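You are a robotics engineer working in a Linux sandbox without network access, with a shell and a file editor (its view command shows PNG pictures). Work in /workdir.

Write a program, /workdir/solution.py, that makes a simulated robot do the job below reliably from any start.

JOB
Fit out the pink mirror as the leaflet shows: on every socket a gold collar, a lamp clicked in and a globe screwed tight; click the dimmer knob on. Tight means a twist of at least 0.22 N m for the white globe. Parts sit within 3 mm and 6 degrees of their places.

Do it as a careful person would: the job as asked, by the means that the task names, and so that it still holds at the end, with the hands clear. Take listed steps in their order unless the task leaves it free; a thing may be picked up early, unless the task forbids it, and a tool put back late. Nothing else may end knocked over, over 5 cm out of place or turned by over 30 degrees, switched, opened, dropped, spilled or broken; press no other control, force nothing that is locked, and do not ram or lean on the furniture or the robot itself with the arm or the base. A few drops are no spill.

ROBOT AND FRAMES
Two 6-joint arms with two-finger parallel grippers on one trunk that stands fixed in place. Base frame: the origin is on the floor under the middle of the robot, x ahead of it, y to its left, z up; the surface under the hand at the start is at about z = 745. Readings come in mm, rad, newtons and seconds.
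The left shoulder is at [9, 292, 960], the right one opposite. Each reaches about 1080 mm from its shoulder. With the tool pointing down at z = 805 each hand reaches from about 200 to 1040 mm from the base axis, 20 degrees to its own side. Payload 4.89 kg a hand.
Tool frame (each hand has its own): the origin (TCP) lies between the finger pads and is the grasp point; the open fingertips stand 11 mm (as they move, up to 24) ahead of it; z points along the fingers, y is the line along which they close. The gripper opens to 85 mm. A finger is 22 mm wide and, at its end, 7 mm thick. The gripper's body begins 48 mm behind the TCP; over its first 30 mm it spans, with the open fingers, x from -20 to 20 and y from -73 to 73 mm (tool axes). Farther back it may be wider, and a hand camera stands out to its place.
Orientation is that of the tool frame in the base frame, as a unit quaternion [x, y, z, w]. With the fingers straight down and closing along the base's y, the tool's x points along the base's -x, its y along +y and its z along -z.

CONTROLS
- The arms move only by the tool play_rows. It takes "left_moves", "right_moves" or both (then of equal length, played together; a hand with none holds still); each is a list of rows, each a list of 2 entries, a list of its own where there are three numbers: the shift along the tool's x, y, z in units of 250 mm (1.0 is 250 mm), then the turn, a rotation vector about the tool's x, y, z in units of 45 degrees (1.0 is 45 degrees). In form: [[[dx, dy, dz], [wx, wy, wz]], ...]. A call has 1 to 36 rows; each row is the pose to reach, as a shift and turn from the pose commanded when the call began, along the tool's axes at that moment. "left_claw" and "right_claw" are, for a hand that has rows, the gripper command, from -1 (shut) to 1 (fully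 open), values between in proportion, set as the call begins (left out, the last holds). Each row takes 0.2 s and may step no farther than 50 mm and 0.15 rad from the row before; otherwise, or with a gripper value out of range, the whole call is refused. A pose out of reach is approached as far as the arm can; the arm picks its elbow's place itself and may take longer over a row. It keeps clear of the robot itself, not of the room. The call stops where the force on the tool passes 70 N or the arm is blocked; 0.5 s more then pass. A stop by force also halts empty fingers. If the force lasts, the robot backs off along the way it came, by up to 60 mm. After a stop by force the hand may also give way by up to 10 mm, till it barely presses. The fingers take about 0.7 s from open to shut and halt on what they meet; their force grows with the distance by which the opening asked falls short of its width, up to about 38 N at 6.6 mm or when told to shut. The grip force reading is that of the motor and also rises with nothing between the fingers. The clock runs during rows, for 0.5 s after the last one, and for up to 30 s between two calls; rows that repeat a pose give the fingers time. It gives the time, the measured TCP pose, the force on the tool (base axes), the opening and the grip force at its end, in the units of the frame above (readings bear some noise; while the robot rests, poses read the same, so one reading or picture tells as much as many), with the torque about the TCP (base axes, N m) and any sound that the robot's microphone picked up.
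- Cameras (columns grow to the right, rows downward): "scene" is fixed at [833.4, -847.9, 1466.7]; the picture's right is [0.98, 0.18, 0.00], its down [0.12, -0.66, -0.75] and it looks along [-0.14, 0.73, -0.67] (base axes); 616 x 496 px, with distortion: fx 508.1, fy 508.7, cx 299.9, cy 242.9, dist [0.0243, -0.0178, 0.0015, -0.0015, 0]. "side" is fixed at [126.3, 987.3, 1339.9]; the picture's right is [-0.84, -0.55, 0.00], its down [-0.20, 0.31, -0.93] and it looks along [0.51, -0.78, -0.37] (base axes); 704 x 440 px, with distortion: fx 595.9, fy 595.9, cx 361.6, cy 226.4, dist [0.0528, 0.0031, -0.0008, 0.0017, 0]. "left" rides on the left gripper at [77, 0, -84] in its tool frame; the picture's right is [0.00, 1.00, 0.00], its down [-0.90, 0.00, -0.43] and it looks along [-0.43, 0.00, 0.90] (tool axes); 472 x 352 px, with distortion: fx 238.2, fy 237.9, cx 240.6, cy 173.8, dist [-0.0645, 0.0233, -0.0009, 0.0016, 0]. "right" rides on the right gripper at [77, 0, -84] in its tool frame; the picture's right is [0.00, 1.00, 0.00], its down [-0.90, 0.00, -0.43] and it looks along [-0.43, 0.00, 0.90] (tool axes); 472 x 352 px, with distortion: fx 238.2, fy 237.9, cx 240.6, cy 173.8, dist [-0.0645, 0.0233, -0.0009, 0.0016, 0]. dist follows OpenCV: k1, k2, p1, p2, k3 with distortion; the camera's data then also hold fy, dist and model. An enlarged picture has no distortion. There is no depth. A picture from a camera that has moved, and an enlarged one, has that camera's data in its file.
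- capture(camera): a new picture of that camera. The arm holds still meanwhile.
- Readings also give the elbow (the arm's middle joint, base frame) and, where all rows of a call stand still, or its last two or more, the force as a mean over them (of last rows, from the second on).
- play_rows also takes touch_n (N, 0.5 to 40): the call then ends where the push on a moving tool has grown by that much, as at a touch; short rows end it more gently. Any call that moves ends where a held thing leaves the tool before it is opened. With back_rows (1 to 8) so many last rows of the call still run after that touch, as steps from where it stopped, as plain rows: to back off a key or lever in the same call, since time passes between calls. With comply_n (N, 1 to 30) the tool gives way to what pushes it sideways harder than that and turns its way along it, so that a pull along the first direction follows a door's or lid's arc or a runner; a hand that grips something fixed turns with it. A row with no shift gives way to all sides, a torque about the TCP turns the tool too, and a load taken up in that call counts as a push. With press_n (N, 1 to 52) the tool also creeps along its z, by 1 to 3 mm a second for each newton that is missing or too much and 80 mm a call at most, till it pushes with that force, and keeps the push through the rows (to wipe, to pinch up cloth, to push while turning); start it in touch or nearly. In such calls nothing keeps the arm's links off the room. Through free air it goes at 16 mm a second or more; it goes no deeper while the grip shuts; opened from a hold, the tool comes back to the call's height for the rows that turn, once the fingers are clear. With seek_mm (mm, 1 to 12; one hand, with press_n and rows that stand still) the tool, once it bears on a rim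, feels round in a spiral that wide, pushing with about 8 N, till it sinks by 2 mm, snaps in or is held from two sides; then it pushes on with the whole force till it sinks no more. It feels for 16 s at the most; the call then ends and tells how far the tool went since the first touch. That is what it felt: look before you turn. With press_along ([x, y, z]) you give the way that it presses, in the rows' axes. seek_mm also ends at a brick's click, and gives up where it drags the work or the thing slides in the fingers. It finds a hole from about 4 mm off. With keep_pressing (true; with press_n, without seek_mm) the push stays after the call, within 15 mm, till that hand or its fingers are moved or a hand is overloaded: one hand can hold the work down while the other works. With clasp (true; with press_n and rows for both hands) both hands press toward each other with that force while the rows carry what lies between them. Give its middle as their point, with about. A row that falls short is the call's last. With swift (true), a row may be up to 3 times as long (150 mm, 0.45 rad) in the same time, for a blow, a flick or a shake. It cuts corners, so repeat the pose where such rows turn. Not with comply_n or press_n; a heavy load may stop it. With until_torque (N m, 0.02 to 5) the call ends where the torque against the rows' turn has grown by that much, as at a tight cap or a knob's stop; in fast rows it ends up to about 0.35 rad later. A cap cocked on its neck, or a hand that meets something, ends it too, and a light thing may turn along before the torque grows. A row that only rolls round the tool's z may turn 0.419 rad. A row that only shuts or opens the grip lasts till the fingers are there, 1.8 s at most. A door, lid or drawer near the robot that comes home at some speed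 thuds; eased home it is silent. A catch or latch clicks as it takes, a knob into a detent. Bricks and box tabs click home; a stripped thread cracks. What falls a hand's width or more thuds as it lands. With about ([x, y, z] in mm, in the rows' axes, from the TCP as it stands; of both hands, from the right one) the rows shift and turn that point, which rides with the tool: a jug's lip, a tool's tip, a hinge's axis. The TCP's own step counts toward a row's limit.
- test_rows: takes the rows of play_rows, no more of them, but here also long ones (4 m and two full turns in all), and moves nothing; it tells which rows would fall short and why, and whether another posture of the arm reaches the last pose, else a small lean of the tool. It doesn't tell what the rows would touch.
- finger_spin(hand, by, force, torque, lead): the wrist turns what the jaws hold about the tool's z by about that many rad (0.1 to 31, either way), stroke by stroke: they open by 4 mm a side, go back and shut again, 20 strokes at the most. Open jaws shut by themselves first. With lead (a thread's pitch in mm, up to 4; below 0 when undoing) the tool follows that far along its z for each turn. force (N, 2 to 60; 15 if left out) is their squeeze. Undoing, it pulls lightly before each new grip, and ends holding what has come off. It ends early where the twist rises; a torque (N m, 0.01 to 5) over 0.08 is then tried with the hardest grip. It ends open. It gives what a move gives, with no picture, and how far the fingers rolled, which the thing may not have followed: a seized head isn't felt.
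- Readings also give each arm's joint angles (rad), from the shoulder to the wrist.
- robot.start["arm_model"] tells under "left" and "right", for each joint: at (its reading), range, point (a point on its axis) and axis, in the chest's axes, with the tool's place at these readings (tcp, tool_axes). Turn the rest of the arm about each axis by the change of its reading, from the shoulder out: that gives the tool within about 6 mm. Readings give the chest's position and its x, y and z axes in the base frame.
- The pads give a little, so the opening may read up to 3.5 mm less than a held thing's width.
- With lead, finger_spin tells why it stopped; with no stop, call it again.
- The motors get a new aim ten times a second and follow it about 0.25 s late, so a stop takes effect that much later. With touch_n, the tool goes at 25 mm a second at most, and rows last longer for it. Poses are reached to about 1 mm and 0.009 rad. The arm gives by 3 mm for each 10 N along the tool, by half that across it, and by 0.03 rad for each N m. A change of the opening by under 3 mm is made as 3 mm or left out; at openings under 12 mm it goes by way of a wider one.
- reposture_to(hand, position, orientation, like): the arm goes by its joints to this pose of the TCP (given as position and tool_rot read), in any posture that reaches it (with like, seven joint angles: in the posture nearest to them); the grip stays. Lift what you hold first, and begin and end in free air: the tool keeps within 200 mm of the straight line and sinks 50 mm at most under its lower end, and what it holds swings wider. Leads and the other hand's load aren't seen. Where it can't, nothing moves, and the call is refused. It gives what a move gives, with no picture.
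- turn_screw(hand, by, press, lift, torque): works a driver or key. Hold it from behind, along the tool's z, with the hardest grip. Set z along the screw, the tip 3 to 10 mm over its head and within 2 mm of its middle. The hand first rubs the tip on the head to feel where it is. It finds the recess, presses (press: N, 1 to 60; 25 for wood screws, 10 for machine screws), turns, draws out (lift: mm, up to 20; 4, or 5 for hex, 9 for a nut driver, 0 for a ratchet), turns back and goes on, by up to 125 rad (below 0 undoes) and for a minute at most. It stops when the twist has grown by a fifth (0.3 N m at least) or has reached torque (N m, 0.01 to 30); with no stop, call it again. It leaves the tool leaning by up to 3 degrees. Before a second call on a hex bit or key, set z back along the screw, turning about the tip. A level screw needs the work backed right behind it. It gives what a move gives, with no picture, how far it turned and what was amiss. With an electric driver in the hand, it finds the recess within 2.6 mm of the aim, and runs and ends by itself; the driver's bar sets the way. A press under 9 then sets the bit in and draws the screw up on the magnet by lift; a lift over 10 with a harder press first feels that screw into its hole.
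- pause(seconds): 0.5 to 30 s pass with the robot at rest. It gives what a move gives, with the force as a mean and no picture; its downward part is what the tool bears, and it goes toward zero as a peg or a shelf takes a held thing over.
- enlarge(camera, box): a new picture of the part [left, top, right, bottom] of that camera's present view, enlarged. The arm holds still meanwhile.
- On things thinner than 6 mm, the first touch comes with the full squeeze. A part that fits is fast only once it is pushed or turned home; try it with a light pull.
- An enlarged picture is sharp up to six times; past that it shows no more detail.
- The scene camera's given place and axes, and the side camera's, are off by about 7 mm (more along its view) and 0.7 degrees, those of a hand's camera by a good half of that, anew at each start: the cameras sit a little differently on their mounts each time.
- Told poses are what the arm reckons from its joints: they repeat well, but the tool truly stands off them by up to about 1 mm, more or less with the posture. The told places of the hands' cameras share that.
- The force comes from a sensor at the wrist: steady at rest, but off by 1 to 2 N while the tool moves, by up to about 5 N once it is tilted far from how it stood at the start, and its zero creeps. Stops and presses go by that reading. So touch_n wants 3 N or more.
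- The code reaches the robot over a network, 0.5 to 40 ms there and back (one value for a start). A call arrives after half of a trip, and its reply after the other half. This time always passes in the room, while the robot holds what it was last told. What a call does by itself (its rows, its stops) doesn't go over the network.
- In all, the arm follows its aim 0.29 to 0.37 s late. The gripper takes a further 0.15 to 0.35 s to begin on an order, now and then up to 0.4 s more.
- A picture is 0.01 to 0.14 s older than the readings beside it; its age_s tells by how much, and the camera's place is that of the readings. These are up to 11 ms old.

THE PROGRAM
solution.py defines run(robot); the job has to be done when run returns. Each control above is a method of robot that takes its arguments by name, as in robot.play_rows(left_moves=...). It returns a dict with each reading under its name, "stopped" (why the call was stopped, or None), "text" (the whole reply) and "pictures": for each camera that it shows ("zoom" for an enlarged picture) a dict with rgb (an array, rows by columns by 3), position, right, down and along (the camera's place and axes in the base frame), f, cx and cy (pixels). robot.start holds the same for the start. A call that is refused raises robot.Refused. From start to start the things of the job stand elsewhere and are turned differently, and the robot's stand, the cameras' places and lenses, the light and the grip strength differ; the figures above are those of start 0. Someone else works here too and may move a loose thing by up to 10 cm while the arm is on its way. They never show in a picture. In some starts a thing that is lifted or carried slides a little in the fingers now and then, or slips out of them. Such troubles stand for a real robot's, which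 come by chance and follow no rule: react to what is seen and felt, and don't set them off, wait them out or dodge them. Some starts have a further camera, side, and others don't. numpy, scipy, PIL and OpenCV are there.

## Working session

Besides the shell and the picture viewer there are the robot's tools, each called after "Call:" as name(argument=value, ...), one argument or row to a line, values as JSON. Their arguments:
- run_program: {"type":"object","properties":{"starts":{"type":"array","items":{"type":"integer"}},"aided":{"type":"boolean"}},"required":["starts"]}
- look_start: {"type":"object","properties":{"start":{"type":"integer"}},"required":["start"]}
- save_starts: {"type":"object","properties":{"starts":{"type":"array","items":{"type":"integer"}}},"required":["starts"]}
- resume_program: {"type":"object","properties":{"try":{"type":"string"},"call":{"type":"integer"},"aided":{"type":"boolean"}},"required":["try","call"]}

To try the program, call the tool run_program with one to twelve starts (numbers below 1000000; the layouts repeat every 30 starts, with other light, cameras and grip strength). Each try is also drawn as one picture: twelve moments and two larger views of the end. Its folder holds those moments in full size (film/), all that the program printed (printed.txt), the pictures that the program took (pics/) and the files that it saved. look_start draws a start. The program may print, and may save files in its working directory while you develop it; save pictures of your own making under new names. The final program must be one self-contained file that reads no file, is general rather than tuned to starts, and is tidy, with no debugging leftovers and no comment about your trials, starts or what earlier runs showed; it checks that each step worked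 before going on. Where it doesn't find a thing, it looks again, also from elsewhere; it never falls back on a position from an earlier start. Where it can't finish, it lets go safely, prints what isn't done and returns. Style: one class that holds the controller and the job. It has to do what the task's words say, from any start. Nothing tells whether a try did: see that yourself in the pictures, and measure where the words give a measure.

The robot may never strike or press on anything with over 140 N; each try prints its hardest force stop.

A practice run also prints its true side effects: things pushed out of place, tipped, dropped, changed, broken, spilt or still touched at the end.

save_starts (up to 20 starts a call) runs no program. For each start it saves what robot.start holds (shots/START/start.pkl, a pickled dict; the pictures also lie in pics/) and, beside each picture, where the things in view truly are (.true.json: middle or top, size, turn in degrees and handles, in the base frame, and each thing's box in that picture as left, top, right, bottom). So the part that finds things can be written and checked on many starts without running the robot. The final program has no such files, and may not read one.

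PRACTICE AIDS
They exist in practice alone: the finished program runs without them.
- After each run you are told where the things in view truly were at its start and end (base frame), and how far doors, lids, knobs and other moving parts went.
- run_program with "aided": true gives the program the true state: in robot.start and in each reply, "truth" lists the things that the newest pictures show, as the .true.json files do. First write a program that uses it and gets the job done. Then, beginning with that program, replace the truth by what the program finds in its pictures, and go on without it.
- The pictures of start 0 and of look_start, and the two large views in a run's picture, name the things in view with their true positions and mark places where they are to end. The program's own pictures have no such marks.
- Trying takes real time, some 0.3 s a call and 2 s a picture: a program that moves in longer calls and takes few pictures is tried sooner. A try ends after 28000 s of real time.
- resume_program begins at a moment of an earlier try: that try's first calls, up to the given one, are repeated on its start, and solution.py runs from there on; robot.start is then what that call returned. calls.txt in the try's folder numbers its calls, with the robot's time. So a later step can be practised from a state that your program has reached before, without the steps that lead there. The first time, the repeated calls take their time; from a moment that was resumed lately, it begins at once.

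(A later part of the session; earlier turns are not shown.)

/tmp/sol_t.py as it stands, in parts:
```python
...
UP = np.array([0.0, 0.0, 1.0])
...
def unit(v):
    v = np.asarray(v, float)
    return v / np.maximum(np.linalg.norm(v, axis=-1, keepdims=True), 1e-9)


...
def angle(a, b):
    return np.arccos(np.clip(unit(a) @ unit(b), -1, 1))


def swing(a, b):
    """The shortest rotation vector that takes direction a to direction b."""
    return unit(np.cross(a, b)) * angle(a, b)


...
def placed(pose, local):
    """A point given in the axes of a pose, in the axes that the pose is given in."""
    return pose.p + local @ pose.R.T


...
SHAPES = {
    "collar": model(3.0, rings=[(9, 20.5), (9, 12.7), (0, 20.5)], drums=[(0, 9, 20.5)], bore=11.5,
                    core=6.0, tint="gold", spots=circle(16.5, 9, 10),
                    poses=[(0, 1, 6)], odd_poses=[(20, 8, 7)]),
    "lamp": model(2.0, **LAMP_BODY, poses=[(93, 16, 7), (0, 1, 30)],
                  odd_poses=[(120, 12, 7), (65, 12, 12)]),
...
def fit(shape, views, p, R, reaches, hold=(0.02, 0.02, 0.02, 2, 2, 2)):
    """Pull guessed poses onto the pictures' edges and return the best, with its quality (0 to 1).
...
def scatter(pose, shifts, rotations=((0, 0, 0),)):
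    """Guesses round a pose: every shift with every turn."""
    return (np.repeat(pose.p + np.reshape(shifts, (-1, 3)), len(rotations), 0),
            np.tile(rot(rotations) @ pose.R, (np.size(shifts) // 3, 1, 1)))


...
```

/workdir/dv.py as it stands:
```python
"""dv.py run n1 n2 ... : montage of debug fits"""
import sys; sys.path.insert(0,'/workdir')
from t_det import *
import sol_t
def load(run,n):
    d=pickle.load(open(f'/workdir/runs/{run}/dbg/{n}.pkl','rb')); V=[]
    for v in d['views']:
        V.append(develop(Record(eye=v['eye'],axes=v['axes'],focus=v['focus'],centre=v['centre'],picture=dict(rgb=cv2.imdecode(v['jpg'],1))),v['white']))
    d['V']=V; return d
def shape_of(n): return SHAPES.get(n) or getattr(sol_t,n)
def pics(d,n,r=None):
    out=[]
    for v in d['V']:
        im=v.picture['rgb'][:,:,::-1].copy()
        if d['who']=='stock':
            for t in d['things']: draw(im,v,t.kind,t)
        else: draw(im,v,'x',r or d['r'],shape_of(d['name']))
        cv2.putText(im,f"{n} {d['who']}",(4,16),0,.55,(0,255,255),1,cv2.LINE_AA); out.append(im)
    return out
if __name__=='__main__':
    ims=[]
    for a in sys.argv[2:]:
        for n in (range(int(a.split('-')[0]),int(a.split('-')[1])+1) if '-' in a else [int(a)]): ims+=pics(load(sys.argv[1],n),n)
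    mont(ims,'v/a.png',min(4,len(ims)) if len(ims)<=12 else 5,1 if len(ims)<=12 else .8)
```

View /workdir/v/a.png

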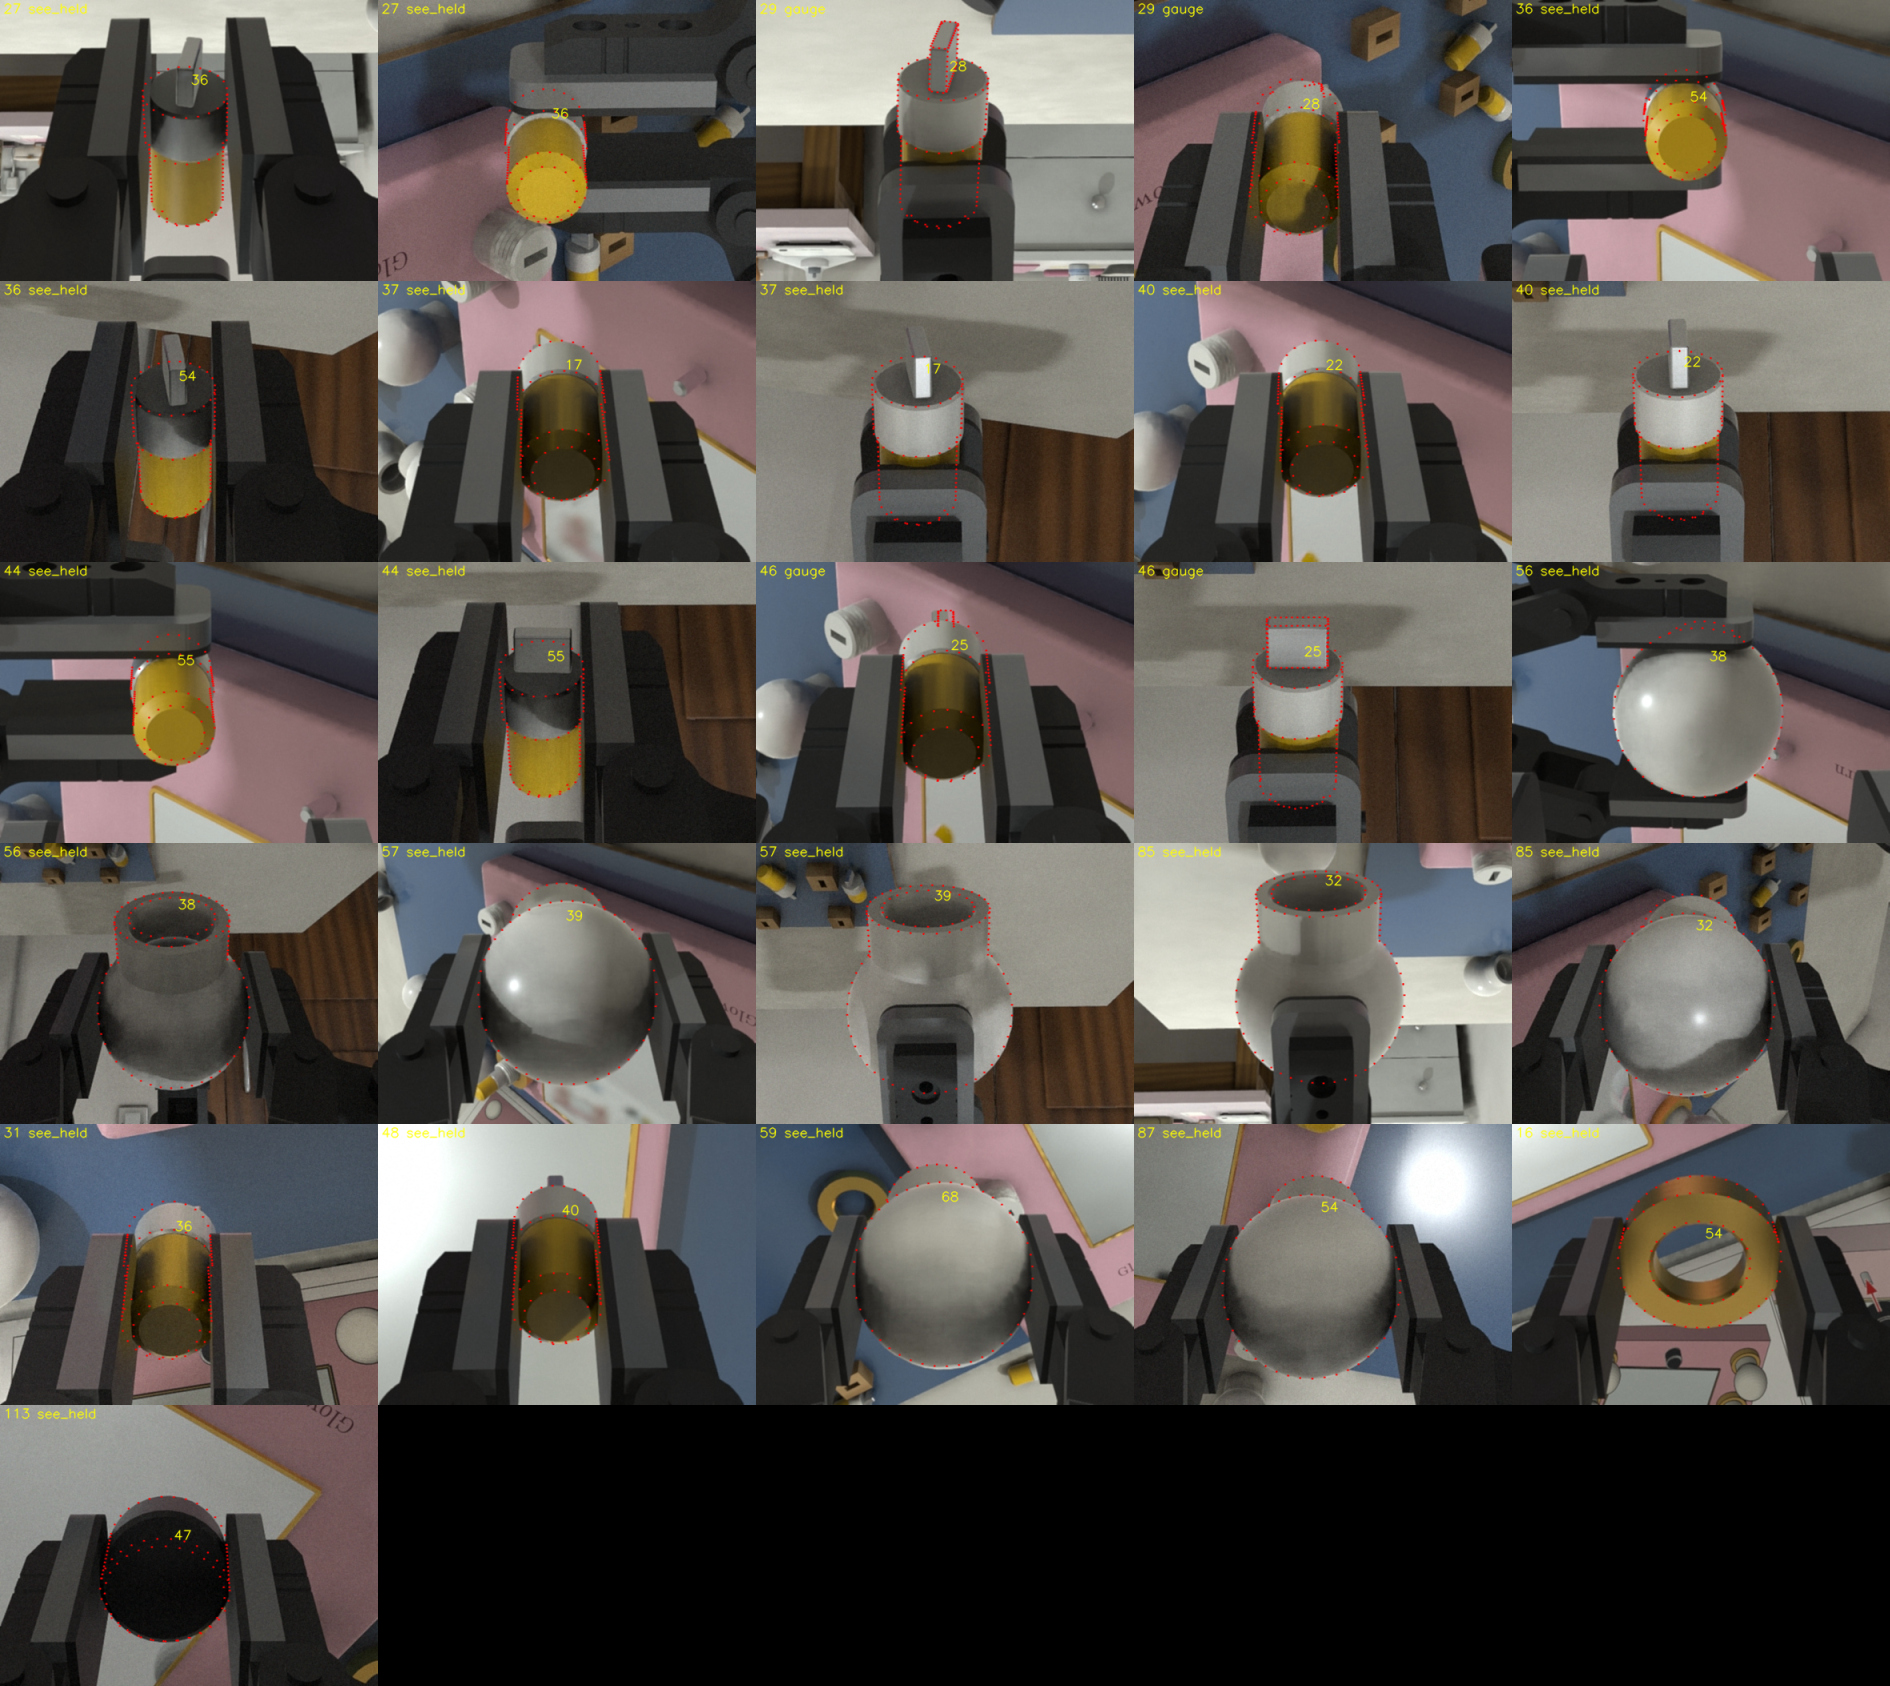

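```bash
cd /workdir; sed -n 700,775p runs/013_start0/log.txt | cut -c1-220; python3 dv.py 013_start0 109-113
```

```text
  #643 t943.1 r1.1 set_grip<let_go l n1 claw=1.0 p[821.6, 145.9, 914.7] F[-0.4, -1.0, 0.3] T0.01 w85.1/0 q-0.22  
  #644 t944.1 r0.8 let_go<recover l n2  p[821.3, 145.8, 959.8] F[-0.3, -0.6, 0.2] T-0.01 w85.1/0 q-0.22  
  #645 t946.3 r1.7 travel<look_down l n8 claw=1.0 p[828.8, 149.1, 999.7] F[-0.3, -0.9, 0.2] T0.01 w85.1/0 q0.52  
  STOCK98 h[724 232 763] 0 q0.75; h[724 304 763] 0 q0.73; c[805 305 760] 0 q0.73; c[780 149 762] 6 q0.67; l[701 222 783] 0 q0.67; h[725 161 763] 0 q0.63; c[879 161 760] 0 q0.59; g[828  21 804] 110 q0.55; l[735 142 756] 1
  #647 t948.7 r2.3 travel<look_down l n5 claw=1.0 p[846.7, 282.6, 999.6] F[-0.3, -0.2, 0.5] T0.01 w85.1/0 q0.52  
  STOCK99 c[806 304 761] 10 q0.75; c[919 333 759] 0 q0.66; c[880 161 761] 0 q0.61; g[999 182 758] 98 q0.57; h[725 304 763] 0 q0.51; g[1029  206  769] 103 q0.48
  #649 t951.8 r2.7 travel<look_down l n8 claw=1.0 p[812.7, -0.3, 999.9] F[-0.5, -0.7, -0.6] T0.01 w85.1/0 q0.54  
  STOCK100 c[879 161 760] 0 q0.64
  #651 t956.1 r3.5 park<travel l n14  p[380.4, 501.3, 959.1] F[-0.3, -0.7, 0.7] T0.01 w85.1/0 q-0.43  
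  #652 t960.0 r3.4 travel<look_down r n16 claw=1.0 p[842.9, -50.3, 1000.7] F[-0.2, 0.0, 1.9] T0.01 w85.1/0 q-0.85  
  STOCK101 l[735 139 765] 67 q0.61; k[881 -10 764] 102 q0.41; h[724 159 763] 0 q0.40; k[ 880 -117  764] 102 q0.36
  #654 t964.4 r4.3 park<travel r n14  p[379.1, -499.9, 958.5] F[-0.4, 0.5, 1.6] T0.03 w85.1/0 q-0.43  
  #655 t967.0 r2.4 travel<look_down l n10 claw=1.0 p[657.1, 281.6, 999.6] F[-0.5, -0.5, 0.3] T0.0 w85.1/0 q0.46  
  STOCK102 c[880 162 761] 0 q0.74; c[805 305 761] 0 q0.70; c[781 150 760] 0 q0.66; h[725 233 763] 0 q0.65; l[700 229 759] 127 q0.63; l[643 252 761] 118 q0.61; h[725 305 763] 0 q0.60; h[663 232 763] 0 q0.59; l[738 142 760
  #657 t970.2 r2.5 travel<look_down l n9 claw=1.0 p[658.7, -21.2, 1000.7] F[-0.4, -0.2, 0.4] T-0.01 w85.1/0 q0.51  
  STOCK103 g[ 571 -161  777] 0 q0.78; l[587 133 751] 122 q0.71; l[733 137 772] 35 q0.69; h[662 160 763] 0 q0.65; c[779 149 761] 0 q0.64; h[724 161 763] 0 q0.54; g[ 584 -138  769] 102 q0.39
  #659 t974.3 r3.3 park<travel l n13  p[380.6, 501.4, 959.0] F[0.0, -0.3, 0.3] T0.02 w85.1/0 q-0.43  
  #660 t977.5 r2.6 travel<look_down r n13 claw=1.0 p[652.7, -51.4, 1000.1] F[-0.4, 0.0, 1.7] T0.01 w85.1/0 q-0.89  
  STOCK104 l[587 136 749] 129 q0.60; g[ 587 -144  763] 89 q0.58
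  #662 t981.2 r2.8 park<travel r n11  p[379.7, -499.7, 959.2] F[0.0, -0.1, 1.9] T0.0 w85.1/0 q-0.42  
  #663 t983.2 r1.8 travel<look_down l n7 claw=1.0 p[457.3, 280.3, 1000.3] F[-0.2, -0.1, 0.1] T0.0 w85.1/0 q0.36  
  STOCK105 l[591 130 746] 98 q0.61; h[663 161 763] 0 q0.39
  #665 t986.4 r2.8 travel<look_down l n9 claw=1.0 p[458.1, -24.0, 1001.1] F[-0.1, 0.0, 0.0] T0.01 w85.1/0 q0.46  
  STOCK106 g[ 569 -159  779] 57 q0.78; l[587 133 750] 96 q0.54; g[ 331 -130  765] 84 q0.38
  #667 t990.3 r3.5 park<travel l n12  p[380.5, 501.3, 959.1] F[0.5, -0.8, -0.1] T0.01 w85.1/0 q-0.42  
  #668 t993.7 r2.9 travel<look_down r n14 claw=1.0 p[451.4, -51.7, 1000.0] F[-1.1, -0.4, 1.5] T0.02 w85.1/0 q-0.94  
  STOCK107 g[ 572 -160  776] 0 q0.92; k[ 300 -127  757] 90 q0.39
  #670 t998.3 r4.1 travel<look_down r n13 claw=1.0 p[846.8, -351.7, 1001.7] F[-0.4, -0.2, 1.7] T0.04 w85.1/0 q-0.86  
  STOCK108 g[ 897 -239  777] 81 q0.70; g[ 960 -338  769] 102 q0.64; g[ 957 -284  768] 105 q0.47; g[ 766 -430  771] 49 q0.43
  #672 t1000.8 r2.3 travel<look_down r n6 claw=1.0 p[656.5, -352.7, 1000.3] F[-0.6, -0.2, 1.6] T0.0 w85.1/0 q-0.92  
  STOCK109 g[ 755 -441  763] 89 q0.83; g[ 570 -163  775] 0 q0.66; k[ 606 -321  752] 29 q0.58
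@t1001 r1352 fit_one knob vacant [6] known 6 ck 1000.8
  #674 t1004.0 r2.7 travel<look_down r n8 claw=1.0 p[637.6, -361.1, 907.3] F[-0.4, -0.4, 2.0] T0.03 w85.1/0 q-0.31  
  #676 t1005.9 r1.8 travel<look_down r n6 claw=1.0 p[621.7, -272.5, 907.1] F[-0.5, -0.1, 1.8] T0.02 w85.1/0 q-0.16  
  STOCK110 k[ 603 -321  756] 14 q0.41
@t1006 r1358 pick knob [ 603.4 -321.   756.5] tilt 14 right fit cost 2.1 lean 14 open 38 place 6
  #678 t1009.1 r2.6 travel<pick r n11 claw=-0.11 p[592.1, -333.7, 823.9] F[-0.7, -0.2, 1.2] T0.02 w37.5/0 q0.36  
  FIT111 pick knob q0.35 d[ 1.7 -1.1 -0. ] tilt0.1
  #680 t1010.4 r1.1 settle<pick r n3  p[593.7, -334.9, 823.9] F[-0.5, -0.1, 1.2] T0.04 w37.5/0 q0.36  
  #681 t1011.4 r0.9 settle<pick r n2  p[593.3, -333.5, 825.2] F[-0.5, -0.1, 0.9] T0.0 w37.5/0 q0.36  
  #682 t1012.4 r0.8 settle<pick r n2  p[594.4, -334.5, 824.1] F[-0.7, 0.0, 0.6] T-0.01 w37.5/0 q0.36  
  #683 t1015.0 r2.3 feel<pick r n10 touch_n=5 p[602.1, -326.1, 777.3] F[-0.3, -0.1, 1.3] T0.01 w37.5/0 q0.38  
  #684 t1016.2 r1.7 set_grip<close_on r n1 claw=-1.0 p[602.1, -326.0, 777.2] F[0.0, -0.1, 1.0] T0.02 w24.9/38 q0.38  
  #685 t1017.1 r1.4 pick<pick r n1  p[601.7, -325.9, 822.3] F[-0.2, -0.4, 0.1] T0.0 w24.9/38 q0.38  
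@t1017 r1369 held right [ 0.7  0.  29.3] axis [ -0.4  -0.3 -57.3] blade -75
@t1017 r1369 install right 6 ck 1017.1
  #686 t1020.1 r4.6 travel<hover r n12  p[686.3, -29.8, 909.4] F[-0.2, -0.1, 1.3] T0.02 w24.9/38 q-0.18  
  FIT112 sight SHAFT q0.61 d[ 1.1 -1.9  0. ] tilt0.0
  FIT113 see_held knob q0.47 d[ 3.   1.3 -0. ] tilt0.5
  #689 t1021.4 r2.0 line_up<line_up r n3  p[668.1, -44.0, 828.5] F[-0.2, -0.2, 1.8] T0.04 w24.9/38 q-0.19  
  #690 t1022.6 r1.9 settle<line_up r n3  p[668.1, -44.0, 828.6] F[-0.2, -0.3, 1.8] T0.04 w24.9/38 q-0.19  
  #691 t1023.6 r1.5 settle<line_up r n2  p[667.8, -43.0, 828.8] F[-0.3, -0.5, 1.8] T0.03 w24.9/38 q-0.19  
  #692 t1024.6 r1.4 settle<line_up r n2  p[668.8, -42.9, 828.7] F[-0.3, -0.3, 1.6] T0.04 w24.9/38 q-0.18  
@t1025 r1382 held right [-2.6 -0.4 29.3] axis [ -0.1  -0.8 -57.3] blade -75
@t1025 r1382 middle [670.9 -42.5 795.4] off [ 1.1 -1.9  0. ]
  short 15.0
  #693 t1026.3 r3.2 feel<click_in r n9 touch_n=5 p[668.7, -42.8, 823.0] F[0.3, -0.3, 1.9] T0.02 w24.9/37 q-0.19 stopped in row 6 (right hand): the force on the tool changed by as much as was asked; the commanded pose now
  #694 t1029.3 r9.4 press<click_in r n12 press_n=25 p[669.8, -42.3, 808.0] F[0.9, 1.3, 21.7] T0.01 w24.9/38 q-0.19  ['heard: snap']
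  #695 t1030.1 r2.7 press<click_in r n1  p[669.8, -42.3, 808.1] F[3.4, 2.7, 12.8] T0.03 w24.9/38 q-0.19  
  #696 t1031.7 r3.7 set_grip<let_go r n1 claw=-0.11 p[669.8, -42.3, 808.0] F[-0.1, 0.1, 1.8] T0.01 w38.1/0 q-0.19  
  #697 t1032.7 r1.0 let_go<click_in r n2  p[668.0, -43.0, 848.6] F[-0.5, 0.2, 1.3] T0.02 w38.1/0 q-0.19  
@t1033 r1402 DONE
  #698 t1036.1 r2.8 park r n14  p[378.7, -498.3, 959.6] F[-0.8, -0.1, 1.4] T0.02 w38.1/0 q-0.42  
```

View /workdir/v/a.png

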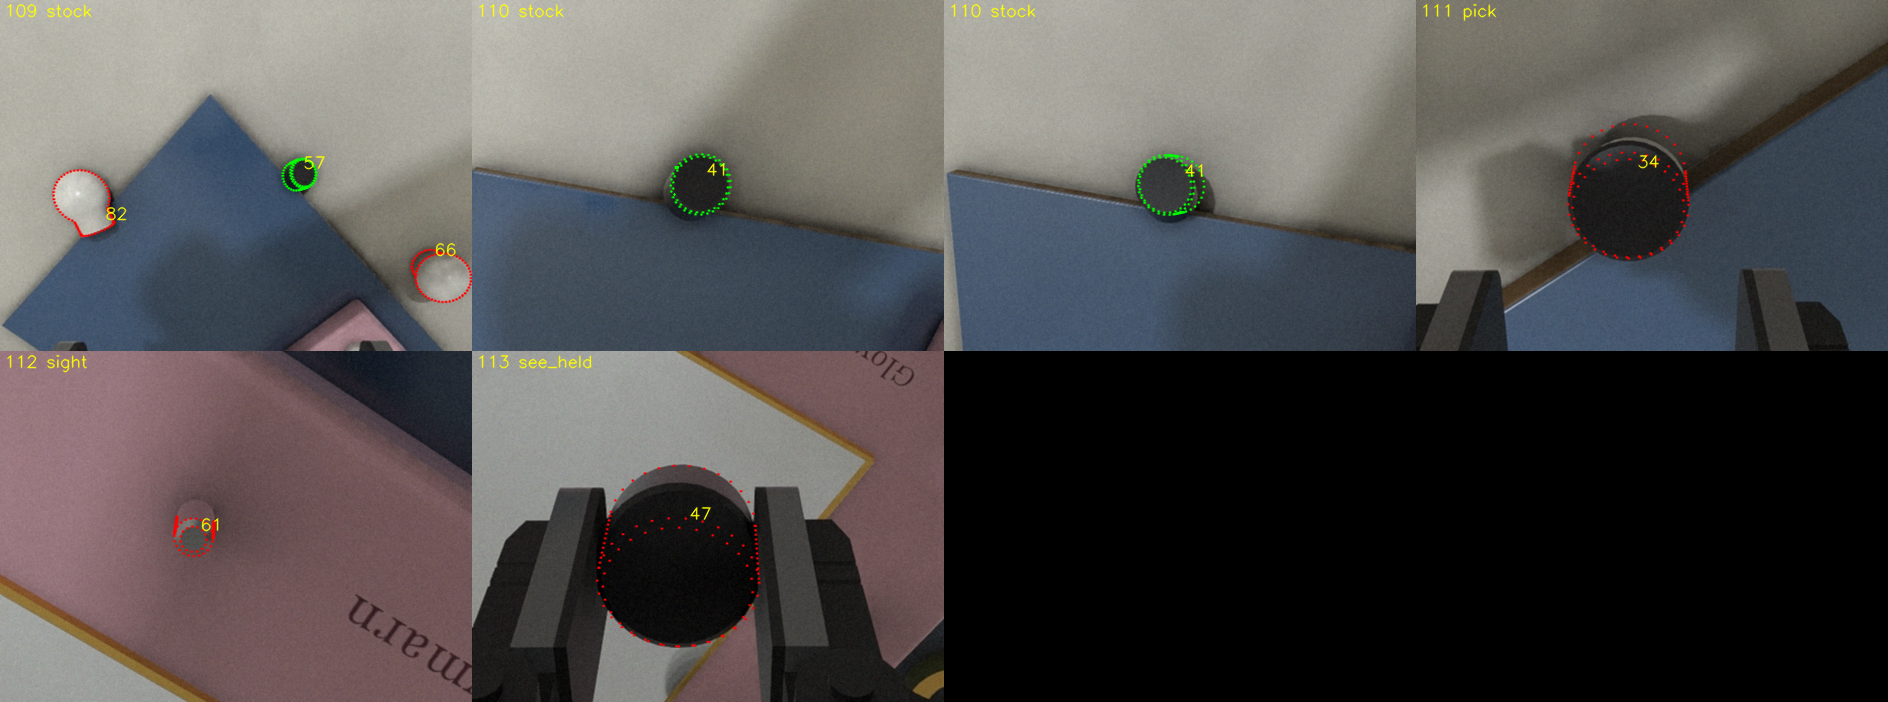

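```bash
cd /workdir; sed -n 288,305p runs/013_start0/log.txt | cut -c1-200; sed -n 60,77p runs/013_start0/log.txt | cut -c1-200; sed -n 1,45p runs/013_start0/log.txt | cut -c1-170; grep -h -i -B1 -A3 'snap' runs/007_start0/printed.txt | head -30 | cut -c1-200
```

```text
@t383 r482 install left 0 ck 383.0
  #280 t386.5 r5.1 park<travel r n14  p[379.6, -499.4, 959.4] F[0.5, 0.4, 0.9] T0.01 w85.1/0 q-0.43  
  #281 t389.9 r5.4 travel<hover l n14  p[832.6, 56.8, 909.8] F[0.0, 0.2, 0.3] T0.01 w13.7/38 q-1.25  
  FIT47 sight SOCKET q0.56 d[ 1.  -1.3  0. ] tilt0.0
  FIT48 see_held lamp q0.41 d[-1.5 -1.1 -0.1] tilt0.7
  #284 t391.2 r1.7 line_up<line_up l n3  p[833.0, 75.8, 852.1] F[-0.2, 0.4, 0.7] T0.01 w13.7/38 q-1.37  
  #285 t392.4 r1.6 settle<line_up l n3  p[833.0, 75.8, 852.4] F[-0.3, 0.4, 0.9] T0.01 w13.7/38 q-1.37  
  #286 t393.4 r1.9 settle<line_up l n2  p[834.1, 74.9, 852.4] F[-0.6, 0.2, 0.6] T0.0 w13.7/38 q-1.37  
  #287 t394.4 r1.5 settle<line_up l n2  p[833.1, 76.0, 852.4] F[-0.3, 0.4, 0.5] T0.0 w13.7/38 q-1.37  
@t394 r500 held left [-0.3 -0.4 37.8] axis [ -0.7   0.2 -57.3] blade -4
@t394 r500 middle [832.9  74.5 803.4] off [ 1.  -1.3  0. ]
  short 11.2
  #288 t395.9 r2.9 feel<click_in l n7 touch_n=5 p[833.3, 75.8, 848.7] F[0.0, 0.0, 0.0] T0.0 w13.7/38 q-1.37 stopped in row 5 (left hand): the force on the tool changed by as much as was asked; the com
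  #289 t398.9 r7.4 press<click_in l n12 press_n=25 p[833.0, 75.0, 839.5] F[-4.9, 0.2, 23.8] T0.0 w13.7/38 q-1.37  ['heard: snap']
  #290 t399.7 r2.3 press<click_in l n1  p[833.0, 75.0, 839.5] F[-2.3, -0.9, 12.7] T0.0 w13.7/38 q-1.37  
  #291 t401.5 r3.0 set_grip<let_go l n1 claw=-0.25 p[833.0, 75.0, 839.5] F[0.0, 0.1, 0.3] T0.01 w31.9/0 q-1.37  
  #292 t402.5 r1.0 let_go<click_in l n2  p[832.8, 76.5, 877.2] F[-0.5, -0.5, 0.0] T0.01 w31.9/0 q-1.37  
@t402 r517 DONE
@t102 r136 install left 0 ck 102.3
  #85 t104.5 r3.1 travel<hover l n8  p[851.0, 68.5, 909.0] F[-0.2, 0.4, 0.1] T0.01 w39.5/37 q-0.15  
  FIT15 sight SOCKET q0.72 d[ 1.1 -1.   0. ] tilt0.0
  FIT16 see_held collar q0.54 d[ 1.4 -1.2 -2.4] tilt1.4
  #88 t105.8 r1.5 line_up<line_up l n3  p[832.8, 76.2, 833.8] F[0.0, -0.2, 0.8] T0.0 w39.5/38 q-0.15  
  #89 t107.0 r1.6 settle<line_up l n3  p[832.8, 76.3, 833.6] F[0.0, 0.3, 0.3] T0.0 w39.5/38 q-0.15  
  #90 t108.0 r1.5 settle<line_up l n2  p[831.9, 76.3, 832.0] F[0.2, -0.3, 0.3] T0.0 w39.5/37 q-0.16  
  #91 t109.0 r1.1 settle<line_up l n2  p[831.9, 75.3, 834.0] F[-0.2, 0.1, -0.1] T0.0 w39.5/37 q-0.15  
@t109 r145 held left [-1.6 -0.5 25.8] axis [  0.9   0.3 -57.3] blade 165
@t109 r145 middle [832.9  74.9 803.4] off [ 1.1 -1.   0. ]
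  short 24.8
  #92 t111.0 r3.8 feel<seat_collar l n6 touch_n=5 p[832.1, 75.2, 807.8] F[0.6, 0.4, 0.8] T0.0 w39.5/37 q-0.15 stopped in row 6 (left hand): the force on the tool changed by as much as was asked; the c
  short -1.4
  short -1.4
  #93 t112.2 r1.5 set_grip<let_go l n1 claw=0.24 p[832.1, 75.2, 807.7] F[0.4, 0.2, 0.4] T-0.01 w52.9/0 q-0.15  
  #94 t113.2 r1.0 let_go<seat_collar l n2  p[832.4, 74.7, 852.9] F[0.2, 0.4, 0.5] T0.0 w52.9/0 q-0.15  
  FIT17 is_on collar q0.76 d[-0.6 -0.4 -0. ] tilt0.0
@t113 r152 DONE
  #1 t1.6 r1.1 get_bearings<prepare l n5 claw=1.0 p[430.2, 230.2, 1083.3] F[-0.1, -0.5, 0.4] T0.0 w85.1/0 q0.16  
  #2 t3.0 r0.9 get_bearings<prepare r n3 claw=1.0 p[429.2, -230.1, 1084.3] F[-0.5, -0.4, 0.2] T0.03 w85.1/0 q0.17  
  #7 t5.3 r2.4 park<travel r n7  p[379.8, -500.1, 960.0] F[-0.4, 0.6, 1.0] T-0.02 w85.1/0 q-0.42  
  #8 t9.7 r4.2 travel<calibrate l n19 claw=1.0 p[703.7, 63.9, 910.0] F[-0.2, 0.7, 0.5] T0.0 w85.1/0 q-1.87  
  #12 t13.4 r3.0 travel<calibrate l n15 claw=1.0 p[718.0, 67.1, 1000.4] F[-0.1, 0.2, -0.3] T0.0 w85.1/0 q-0.18  
  #17 t15.2 r1.3 travel<calibrate l n5 claw=1.0 p[718.5, 67.1, 910.6] F[-0.2, -0.2, 0.3] T0.0 w85.1/0 q-0.18  
  #21 t18.9 r3.0 travel<calibrate l n15 claw=1.0 p[712.6, 81.2, 910.3] F[0.2, -0.4, 0.5] T0.0 w85.1/0 q1.50  
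  #25 t23.2 r4.5 travel<touch_level l n14 claw=-1.0 p[676.9, 74.7, 846.5] F[-0.2, 0.2, 0.6] T0.01 w0.0/29 q-0.19  
  #26 t25.4 r3.1 feel<touch_level l n11 touch_n=5 p[676.9, 74.6, 828.0] F[-0.6, 0.2, 1.6] T0.01 w0.0/29 q-0.19 stopped in row 9 (left hand): the force on the tool changed
  #27 t26.2 r1.3 touch_level<calibrate l n1  p[676.9, 74.7, 857.8] F[0.0, 0.3, 0.0] T0.0 w0.0/29 q-0.19  
@t26 r34 cal left [-1.1  2.   0.6] [0.2 0.5 0.3] 753.7 [755.5 -40.2 753.7] 0.24866206007025168
  #28 t30.0 r4.0 park<travel l n13  p[379.9, 498.7, 961.0] F[-0.1, 0.4, 0.2] T-0.01 w0.0/29 q-0.41  
  #29 t33.2 r3.6 travel<calibrate r n13 claw=1.0 p[719.6, -165.6, 908.2] F[-0.3, 0.4, 0.2] T-0.01 w85.1/0 q1.49  
  #33 t36.9 r4.2 travel<calibrate r n15 claw=1.0 p[727.3, -151.9, 998.8] F[0.5, 0.8, 0.4] T0.01 w85.1/0 q-0.19  
  #38 t38.7 r1.9 travel<calibrate r n5 claw=1.0 p[726.9, -152.2, 908.4] F[-0.4, -0.2, 0.6] T0.01 w85.1/0 q-0.19  
  #41 t42.4 r3.9 travel<calibrate r n15 claw=1.0 p[712.7, -147.9, 908.0] F[0.1, 0.1, 0.8] T0.0 w85.1/0 q-1.87  
  #45 t46.4 r4.4 travel<touch_level r n14 claw=-1.0 p[677.4, -156.4, 844.9] F[0.1, 0.1, 1.0] T0.01 w0.0/29 q-0.20  
  #46 t48.6 r2.7 feel<touch_level r n11 touch_n=5 p[678.1, -156.5, 827.7] F[0.1, 0.1, 1.3] T0.02 w0.0/28 q-0.20 stopped in row 8 (right hand): the force on the tool chang
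  #47 t49.4 r1.3 touch_level<calibrate r n1  p[678.1, -156.3, 858.0] F[0.0, 0.0, 0.0] T-0.01 w0.0/29 q-0.20  
@t49 r67 cal right [ 4.5 -1.6 -0.1] [ 0.1  0.  -0.1] 753.4000000000001 [754.8 -39.8 753.4] 0.4890502249018415
  #48 t52.0 r2.8 travel<look_down r n8 claw=1.0 p[553.0, -197.5, 1000.9] F[-0.2, 0.0, 0.4] T0.01 w85.1/0 q-0.24  
  STOCK1 k[ 609 -324  752] 31 q0.59; g[577 -19 764] 112 q0.45
  #50 t54.8 r2.8 travel<look_down r n7 claw=1.0 p[752.8, -197.1, 1001.0] F[0.4, 0.2, 0.2] T-0.01 w85.1/0 q-0.19  
  STOCK2 g[ 776 -240  786] 0 q0.93; g[ 859 -338  776] 82 q0.86; g[ 896 -236  778] 77 q0.85
  #52 t57.4 r2.8 travel<look_down r n6 claw=1.0 p[904.1, -206.1, 1001.5] F[-0.3, -0.1, 0.6] T0.01 w85.1/0 q-0.15  
  STOCK3 g[ 860 -338  777] 79 q0.94; g[ 898 -237  778] 78 q0.94; g[ 964 -338  764] 114 q0.48; g[1104 -293  764] 87 q0.47
  #54 t60.7 r2.5 travel<look_down r n9 claw=1.0 p[929.8, -497.6, 1001.4] F[0.2, 0.2, 0.6] T0.0 w85.1/0 q-0.15  
  STOCK4 g[ 858 -341  777] 79 q0.97; g[ 876 -469  768] 80 q0.92; g[ 961 -338  765] 85 q0.76; k[1124 -361  754] 108 q0.48
  #56 t63.4 r2.7 travel<look_down r n6 claw=1.0 p[754.8, -499.7, 1001.4] F[0.2, 0.4, 0.5] T-0.01 w85.1/0 q-0.19  
  STOCK5 g[ 857 -340  777] 81 q0.91; g[ 752 -442  771] 98 q0.89; g[ 873 -468  771] 0 q0.87; g[ 796 -454  770] 102 q0.48
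  #58 t66.1 r2.6 travel<look_down r n7 claw=1.0 p[554.6, -501.4, 1000.9] F[-0.1, 0.7, 0.9] T-0.01 w85.1/0 q-0.27  
  STOCK6 k[ 606 -319  752] 31 q0.61; g[ 660 -453  770] 101 q0.47
  #60 t68.3 r2.2 park<travel r n4  p[379.6, -499.3, 959.2] F[0.2, 0.1, 0.4] T0.01 w85.1/0 q-0.42  
  #61 t71.2 r1.8 travel<look_down l n11 claw=1.0 p[553.3, 115.0, 999.8] F[-0.1, 0.5, 0.2] T-0.01 w85.1/0 q-0.23  
  STOCK7 l[699 231 759] 126 q0.71; l[643 254 760] 123 q0.67; h[663 161 763] 0 q0.66; l[587 132 751] 95 q0.64; h[724 233 763] 0 q0.60; l[740 143 759] 125 q0.60; h[724 162 
  #63 t74.0 r2.2 travel<look_down l n7 claw=1.0 p[754.5, 117.8, 1000.2] F[0.2, 0.4, 0.4] T0.01 w85.1/0 q-0.18  
  STOCK8 l[859 280 761] 116 q0.73; h[663 160 763] 0 q0.73; h[724 305 763] 0 q0.72; c[918 241 759] 0 q0.69; c[879 161 761] 0 q0.69; c[805 233 760] 0 q0.67; h[724 233 763] 
  #65 t76.7 r1.9 travel<look_down l n5 claw=1.0 p[887.0, 139.3, 1000.2] F[-0.6, 0.4, 0.0] T-0.01 w85.1/0 q-0.15  
  STOCK9 c[918 240 761] 0 q0.69; c[880 161 761] 10 q0.68; l[859 278 762] 90 q0.65; g[1017  192  762] 90 q0.52; g[1096  192  762] 90 q0.49; g[839  31 809] 101 q0.45; g[957
  #67 t79.7 r3.4 travel<look_down l n8 claw=1.0 p[933.6, 422.6, 1000.5] F[0.2, 0.4, 0.7] T-0.01 w85.1/0 q-0.15  
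  STOCK10 l[860 278 761] 92 q0.74; c[918 333 761] 21 q0.72; k[1100  269  757] 92 q0.43; g[1068  628  763] 88 q0.37
  #69 t82.4 r1.9 travel<look_down l n6 claw=1.0 p[752.5, 421.3, 1000.4] F[-0.1, 0.2, 0.7] T-0.01 w85.1/0 q-0.19  
  STOCK11 h[664 305 763] 0 q0.75; l[861 277 758] 129 q0.73; l[742 260 760] 124 q0.72; c[806 234 761] 0 q0.67; c[806 305 760] 0 q0.64; h[725 305 763] 0 q0.61; g[868 375 76
  #71 t85.2 r1.9 travel<look_down l n7 claw=1.0 p[552.4, 419.3, 1001.1] F[0.5, 0.2, 0.3] T0.0 w85.1/0 q-0.27  
  STOCK12 l[698 231 763] 112 q0.63; h[663 306 763] 0 q0.62; l[644 253 761] 82 q0.61; h[663 234 763] 0 q0.54
depth [ 0.23 -0.12  8.01]
r t 51.0  -> [678.5, -154.6, 841.0] F [-3.8, -4.3, 23.7] T [-0.11, 0.1, 0.02] w 13.2 37.3  ['heard: snap']
depth [ 0.59 -0.26 -0.99]
r t 52.8 [ 678.5 -154.6  847. ] -> [678.5, -154.6, 841.0] F [-0.4, -3.2, 10.7] T [-0.09, 0.0, 0.03] w 13.2 37.9  
depth [ 0.59 -0.26 -0.99]
```

```bash
cd /workdir; cat > /tmp/t1.py <<'EOF'
import sys; sys.path.insert(0,'/workdir')
from dv import *
BARE={k:Record(**dict(vars(s),tint=None)) for k,s in SHAPES.items()}
for n in (16,23,31,48,53,59,64,68,72,76,87,90,93,113):
    d=load('013_start0',n); sh=BARE[d['name']]; p0=Record(p=d['p'][0],R=d['R'][0]); v=d['V'][0]
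    x=unit((v.eye-p0.p)*[1,1,0]); y=np.cross(UP,x); T=np.column_stack([x,y,UP])
    out=[]
    for hz in (0.02,1,30):
        sh_=np.array([0*x,x,-x])*3; tu=np.array([0*y,y*.15,-y*.15,y*.35,-y*.35])
        p,R=scatter(p0,sh_,tu); p+=placed(p0,UP*sh.core)-p0.p-R[:,:,2]*sh.core
        r=fit(sh,[v],p,R,(3,1.5,1,.5,.5),(0.02,0.02,hz,100,100,1e6))
        out.append('%s t%s q%.2f'%((r.p-p0.p)@T,np.degrees(swing(p0.R[:,2],r.R[:,2])@T)[:2],r.quality))
    print(n,d['name'],' | '.join(out))
print()
for n in (27,28,36,37,40,44,45,56,57,84,85,88,91,94):
    d=load('013_start0',n); sh=BARE[d['name']]; V=d['V']; p0=Record(p=d['p'][0],R=d['R'][0])
    a=fit(sh,V,d['p'],d['R'],(d['reaches'][0],d['reaches'][0]/2,1.2))
    a2=fit(sh,V,a.p,a.R,(1,.5))
    c=placed(a,UP*sh.core); across=unit(np.cross(*(c-v.eye for v in V)))
    S=[fit(sh,[v],*scatter(a,np.outer([-1.2,0,1.2],across)),(1.5,.8,.5),(.5,.5,.5,1e3,1e3,1e3)) for v in V]
    f,s=[placed(q,UP*sh.core)@across for q in S]
    V[1].eye=V[1].eye+across*(f-s)
    b=fit(sh,V,a.p+across*(f-c@across),a.R,(1.5,.8,.5))
    print(n,d['name'],'q%.2f'%a2.quality,a2.p-p0.p,'tilt %.1f'%np.degrees(angle(a2.R[:,2],p0.R[:,2])),'mismatch %.2f'%(f-s),'singles %.2f %.2f'%(S[0].quality,S[1].quality),'-> q%.2f'%b.quality,b.p-p0.p,'tilt %.1f'%np.degrees(angle(b.R[:,2],p0.R[:,2])))
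EOF
python3 /tmp/t1.py
```

```text
16 collar [-1.   0.5 -1.4] t[0.6 0.5] q0.62 | [-0.3  0.4 -0.4] t[ 0.2 -0.5] q0.54 | [-0.   0.3 -0. ] t[ 0.1 -0.7] q0.48
23 collar [-0.4  0.1  0.4] t[0.2 0.3] q0.52 | [-0.6  0.1  0.1] t[0.2 0.7] q0.51 | [-0.7  0.1  0. ] t[0.2 0.7] q0.51
31 lamp [-2.5 -1.1 -6.9] t[ 2.  -7.4] q0.43 | [-6.9 -1.2  1.1] t[-0.6 20.8] q0.41 | [-6.9 -1.2  1.1] t[-0.6 20.8] q0.42
48 lamp [-4.1  1.2 -6.7] t[ 0.4 -7. ] q0.56 | [-1.1  1.5 -0.1] t[0.5 0.5] q0.46 | [-1.2  0.7 -0. ] t[0.3 0.6] q0.46
53 globe [ 0.8 -0.3 -0.7] t[0.3 0.6] q0.62 | [ 0.9 -0.3 -0.3] t[0.4 0.8] q0.56 | [-4.7 -0.8  0.3] t[-0.4 11.3] q0.54
59 globe [0.7 0.5 0.4] t[ 0.4 -0.1] q0.66 | [0.6 0.5 0.2] t[ 0.4 -0.1] q0.64 | [0.5 0.5 0. ] t[ 0.4 -0.2] q0.62
64 globe [ 1.4 -0.4 -1. ] t[0.2 0.4] q0.65 | [ 1.6 -0.5 -0.4] t[0.2 0.6] q0.57 | [-5.3 -0.4  0.3] t[ 0.2 13.6] q0.60
68 globe [ 0.8 -0.3 -0.7] t[0.2 0.4] q0.62 | [ 0.9 -0.3 -0.3] t[0.2 0.6] q0.58 | [-6.1 -0.3  0.3] t[ 0.2 13.7] q0.64
72 globe [ 0.8 -0.5 -0.3] t[0.4 0.5] q0.62 | [ 0.8 -0.5 -0.2] t[0.4 0.7] q0.62 | [ 0.9 -0.5 -0. ] t[0.4 0.7] q0.60
76 globe [ 1.  -0.2 -0.1] t[0.2 0.6] q0.63 | [ 1.  -0.2 -0.1] t[0.3 0.6] q0.63 | [ 1.  -0.2 -0. ] t[0.3 0.6] q0.63
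87 globe [ 0.6 -2.3 -0.7] t[-0.8  0.8] q0.61 | [ 0.9 -2.3 -0.3] t[-0.7  0.8] q0.59 | [ 1.  -2.3 -0. ] t[-0.7  1. ] q0.54
90 globe [ 0.8 -1.8 -1. ] t[-0.7  0.8] q0.61 | [ 1.  -1.8 -0.4] t[-0.6  1.1] q0.54 | [-6.  -1.3  0.3] t[ 0.3 14.3] q0.56
93 globe [ 0.7 -2.2 -0.8] t[-0.5  0.9] q0.62 | [ 0.9 -2.2 -0.3] t[-0.5  1.1] q0.59 | [-5.  -1.3  0.3] t[ 1.1 12.3] q0.55
113 knob [-3.4  0.5  2.8] t[-0.2 21.4] q0.66 | [-4.6  0.5  0.6] t[-0.2 21. ] q0.56 | [-4.7  0.5  0.5] t[-0.1 21. ] q0.55

27 lamp q0.51 [-0.5 -1.6  0.9] tilt 2.4 mismatch -0.36 singles 0.54 0.62 -> q0.57 [-0.4 -1.6  0.7] tilt 2.1
28 lamp q0.38 [ 0.6 -1.4 -0.6] tilt 2.7 mismatch 0.03 singles 0.36 0.42 -> q0.38 [ 0.6 -1.3 -0.6] tilt 2.9
36 lamp q0.54 [ 0.6 -1.9  0.2] tilt 10.4 mismatch 0.10 singles 0.62 0.50 -> q0.54 [ 0.7 -1.8  0.2] tilt 10.5
37 lamp q0.35 [-0.2 -0.2 -0.2] tilt 2.0 mismatch -0.37 singles 0.48 0.33 -> q0.42 [-0.6  0.4 -0.7] tilt 1.8
40 lamp q0.41 [ 0.3  0.4 -1.5] tilt 1.6 mismatch 0.14 singles 0.42 0.37 -> q0.38 [ 0.4  0.3 -1.5] tilt 1.5
44 lamp q0.55 [ 0.7 -1.4  0.6] tilt 1.7 mismatch 0.14 singles 0.61 0.51 -> q0.56 [ 0.9 -1.3  0.6] tilt 1.8
45 lamp q0.34 [-0.6  0.5 -0.4] tilt 1.0 mismatch 0.41 singles 0.45 0.38 -> q0.39 [-0.3 -0.2 -0. ] tilt 1.2
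56 globe q0.37 [ 0.9  2.2 -1.3] tilt 3.3 mismatch -0.14 singles 0.43 0.36 -> q0.37 [ 0.9  2.4 -1.4] tilt 3.4
57 globe q0.41 [ 0.3 -1.2  0.4] tilt 4.0 mismatch -0.14 singles 0.67 0.36 -> q0.43 [ 0.2 -1.3  0.4] tilt 4.1
84 globe q0.37 [-0.2 -0.5 -0.8] tilt 1.8 mismatch -0.61 singles 0.48 0.59 -> q0.49 [-0.2 -0.5 -0.8] tilt 2.0
85 globe q0.33 [ 0.2 -0.3 -0.5] tilt 0.5 mismatch -0.94 singles 0.46 0.56 -> q0.44 [-0.1  0.  -0.6] tilt 0.7
88 globe q0.37 [ 1.1 -1.6 -1.2] tilt 1.1 mismatch -0.74 singles 0.38 0.60 -> q0.40 [ 1.  -1.4 -1.3] tilt 0.4
91 globe q0.38 [ 1.1 -1.6 -1. ] tilt 0.9 mismatch -0.73 singles 0.35 0.59 -> q0.40 [ 0.8 -1.5 -1.1] tilt 0.3
94 globe q0.33 [ 0.8 -1.7 -1.7] tilt 1.0 mismatch -1.14 singles 0.37 0.58 -> q0.44 [ 0.4 -1.5 -1.7] tilt 0.7
```

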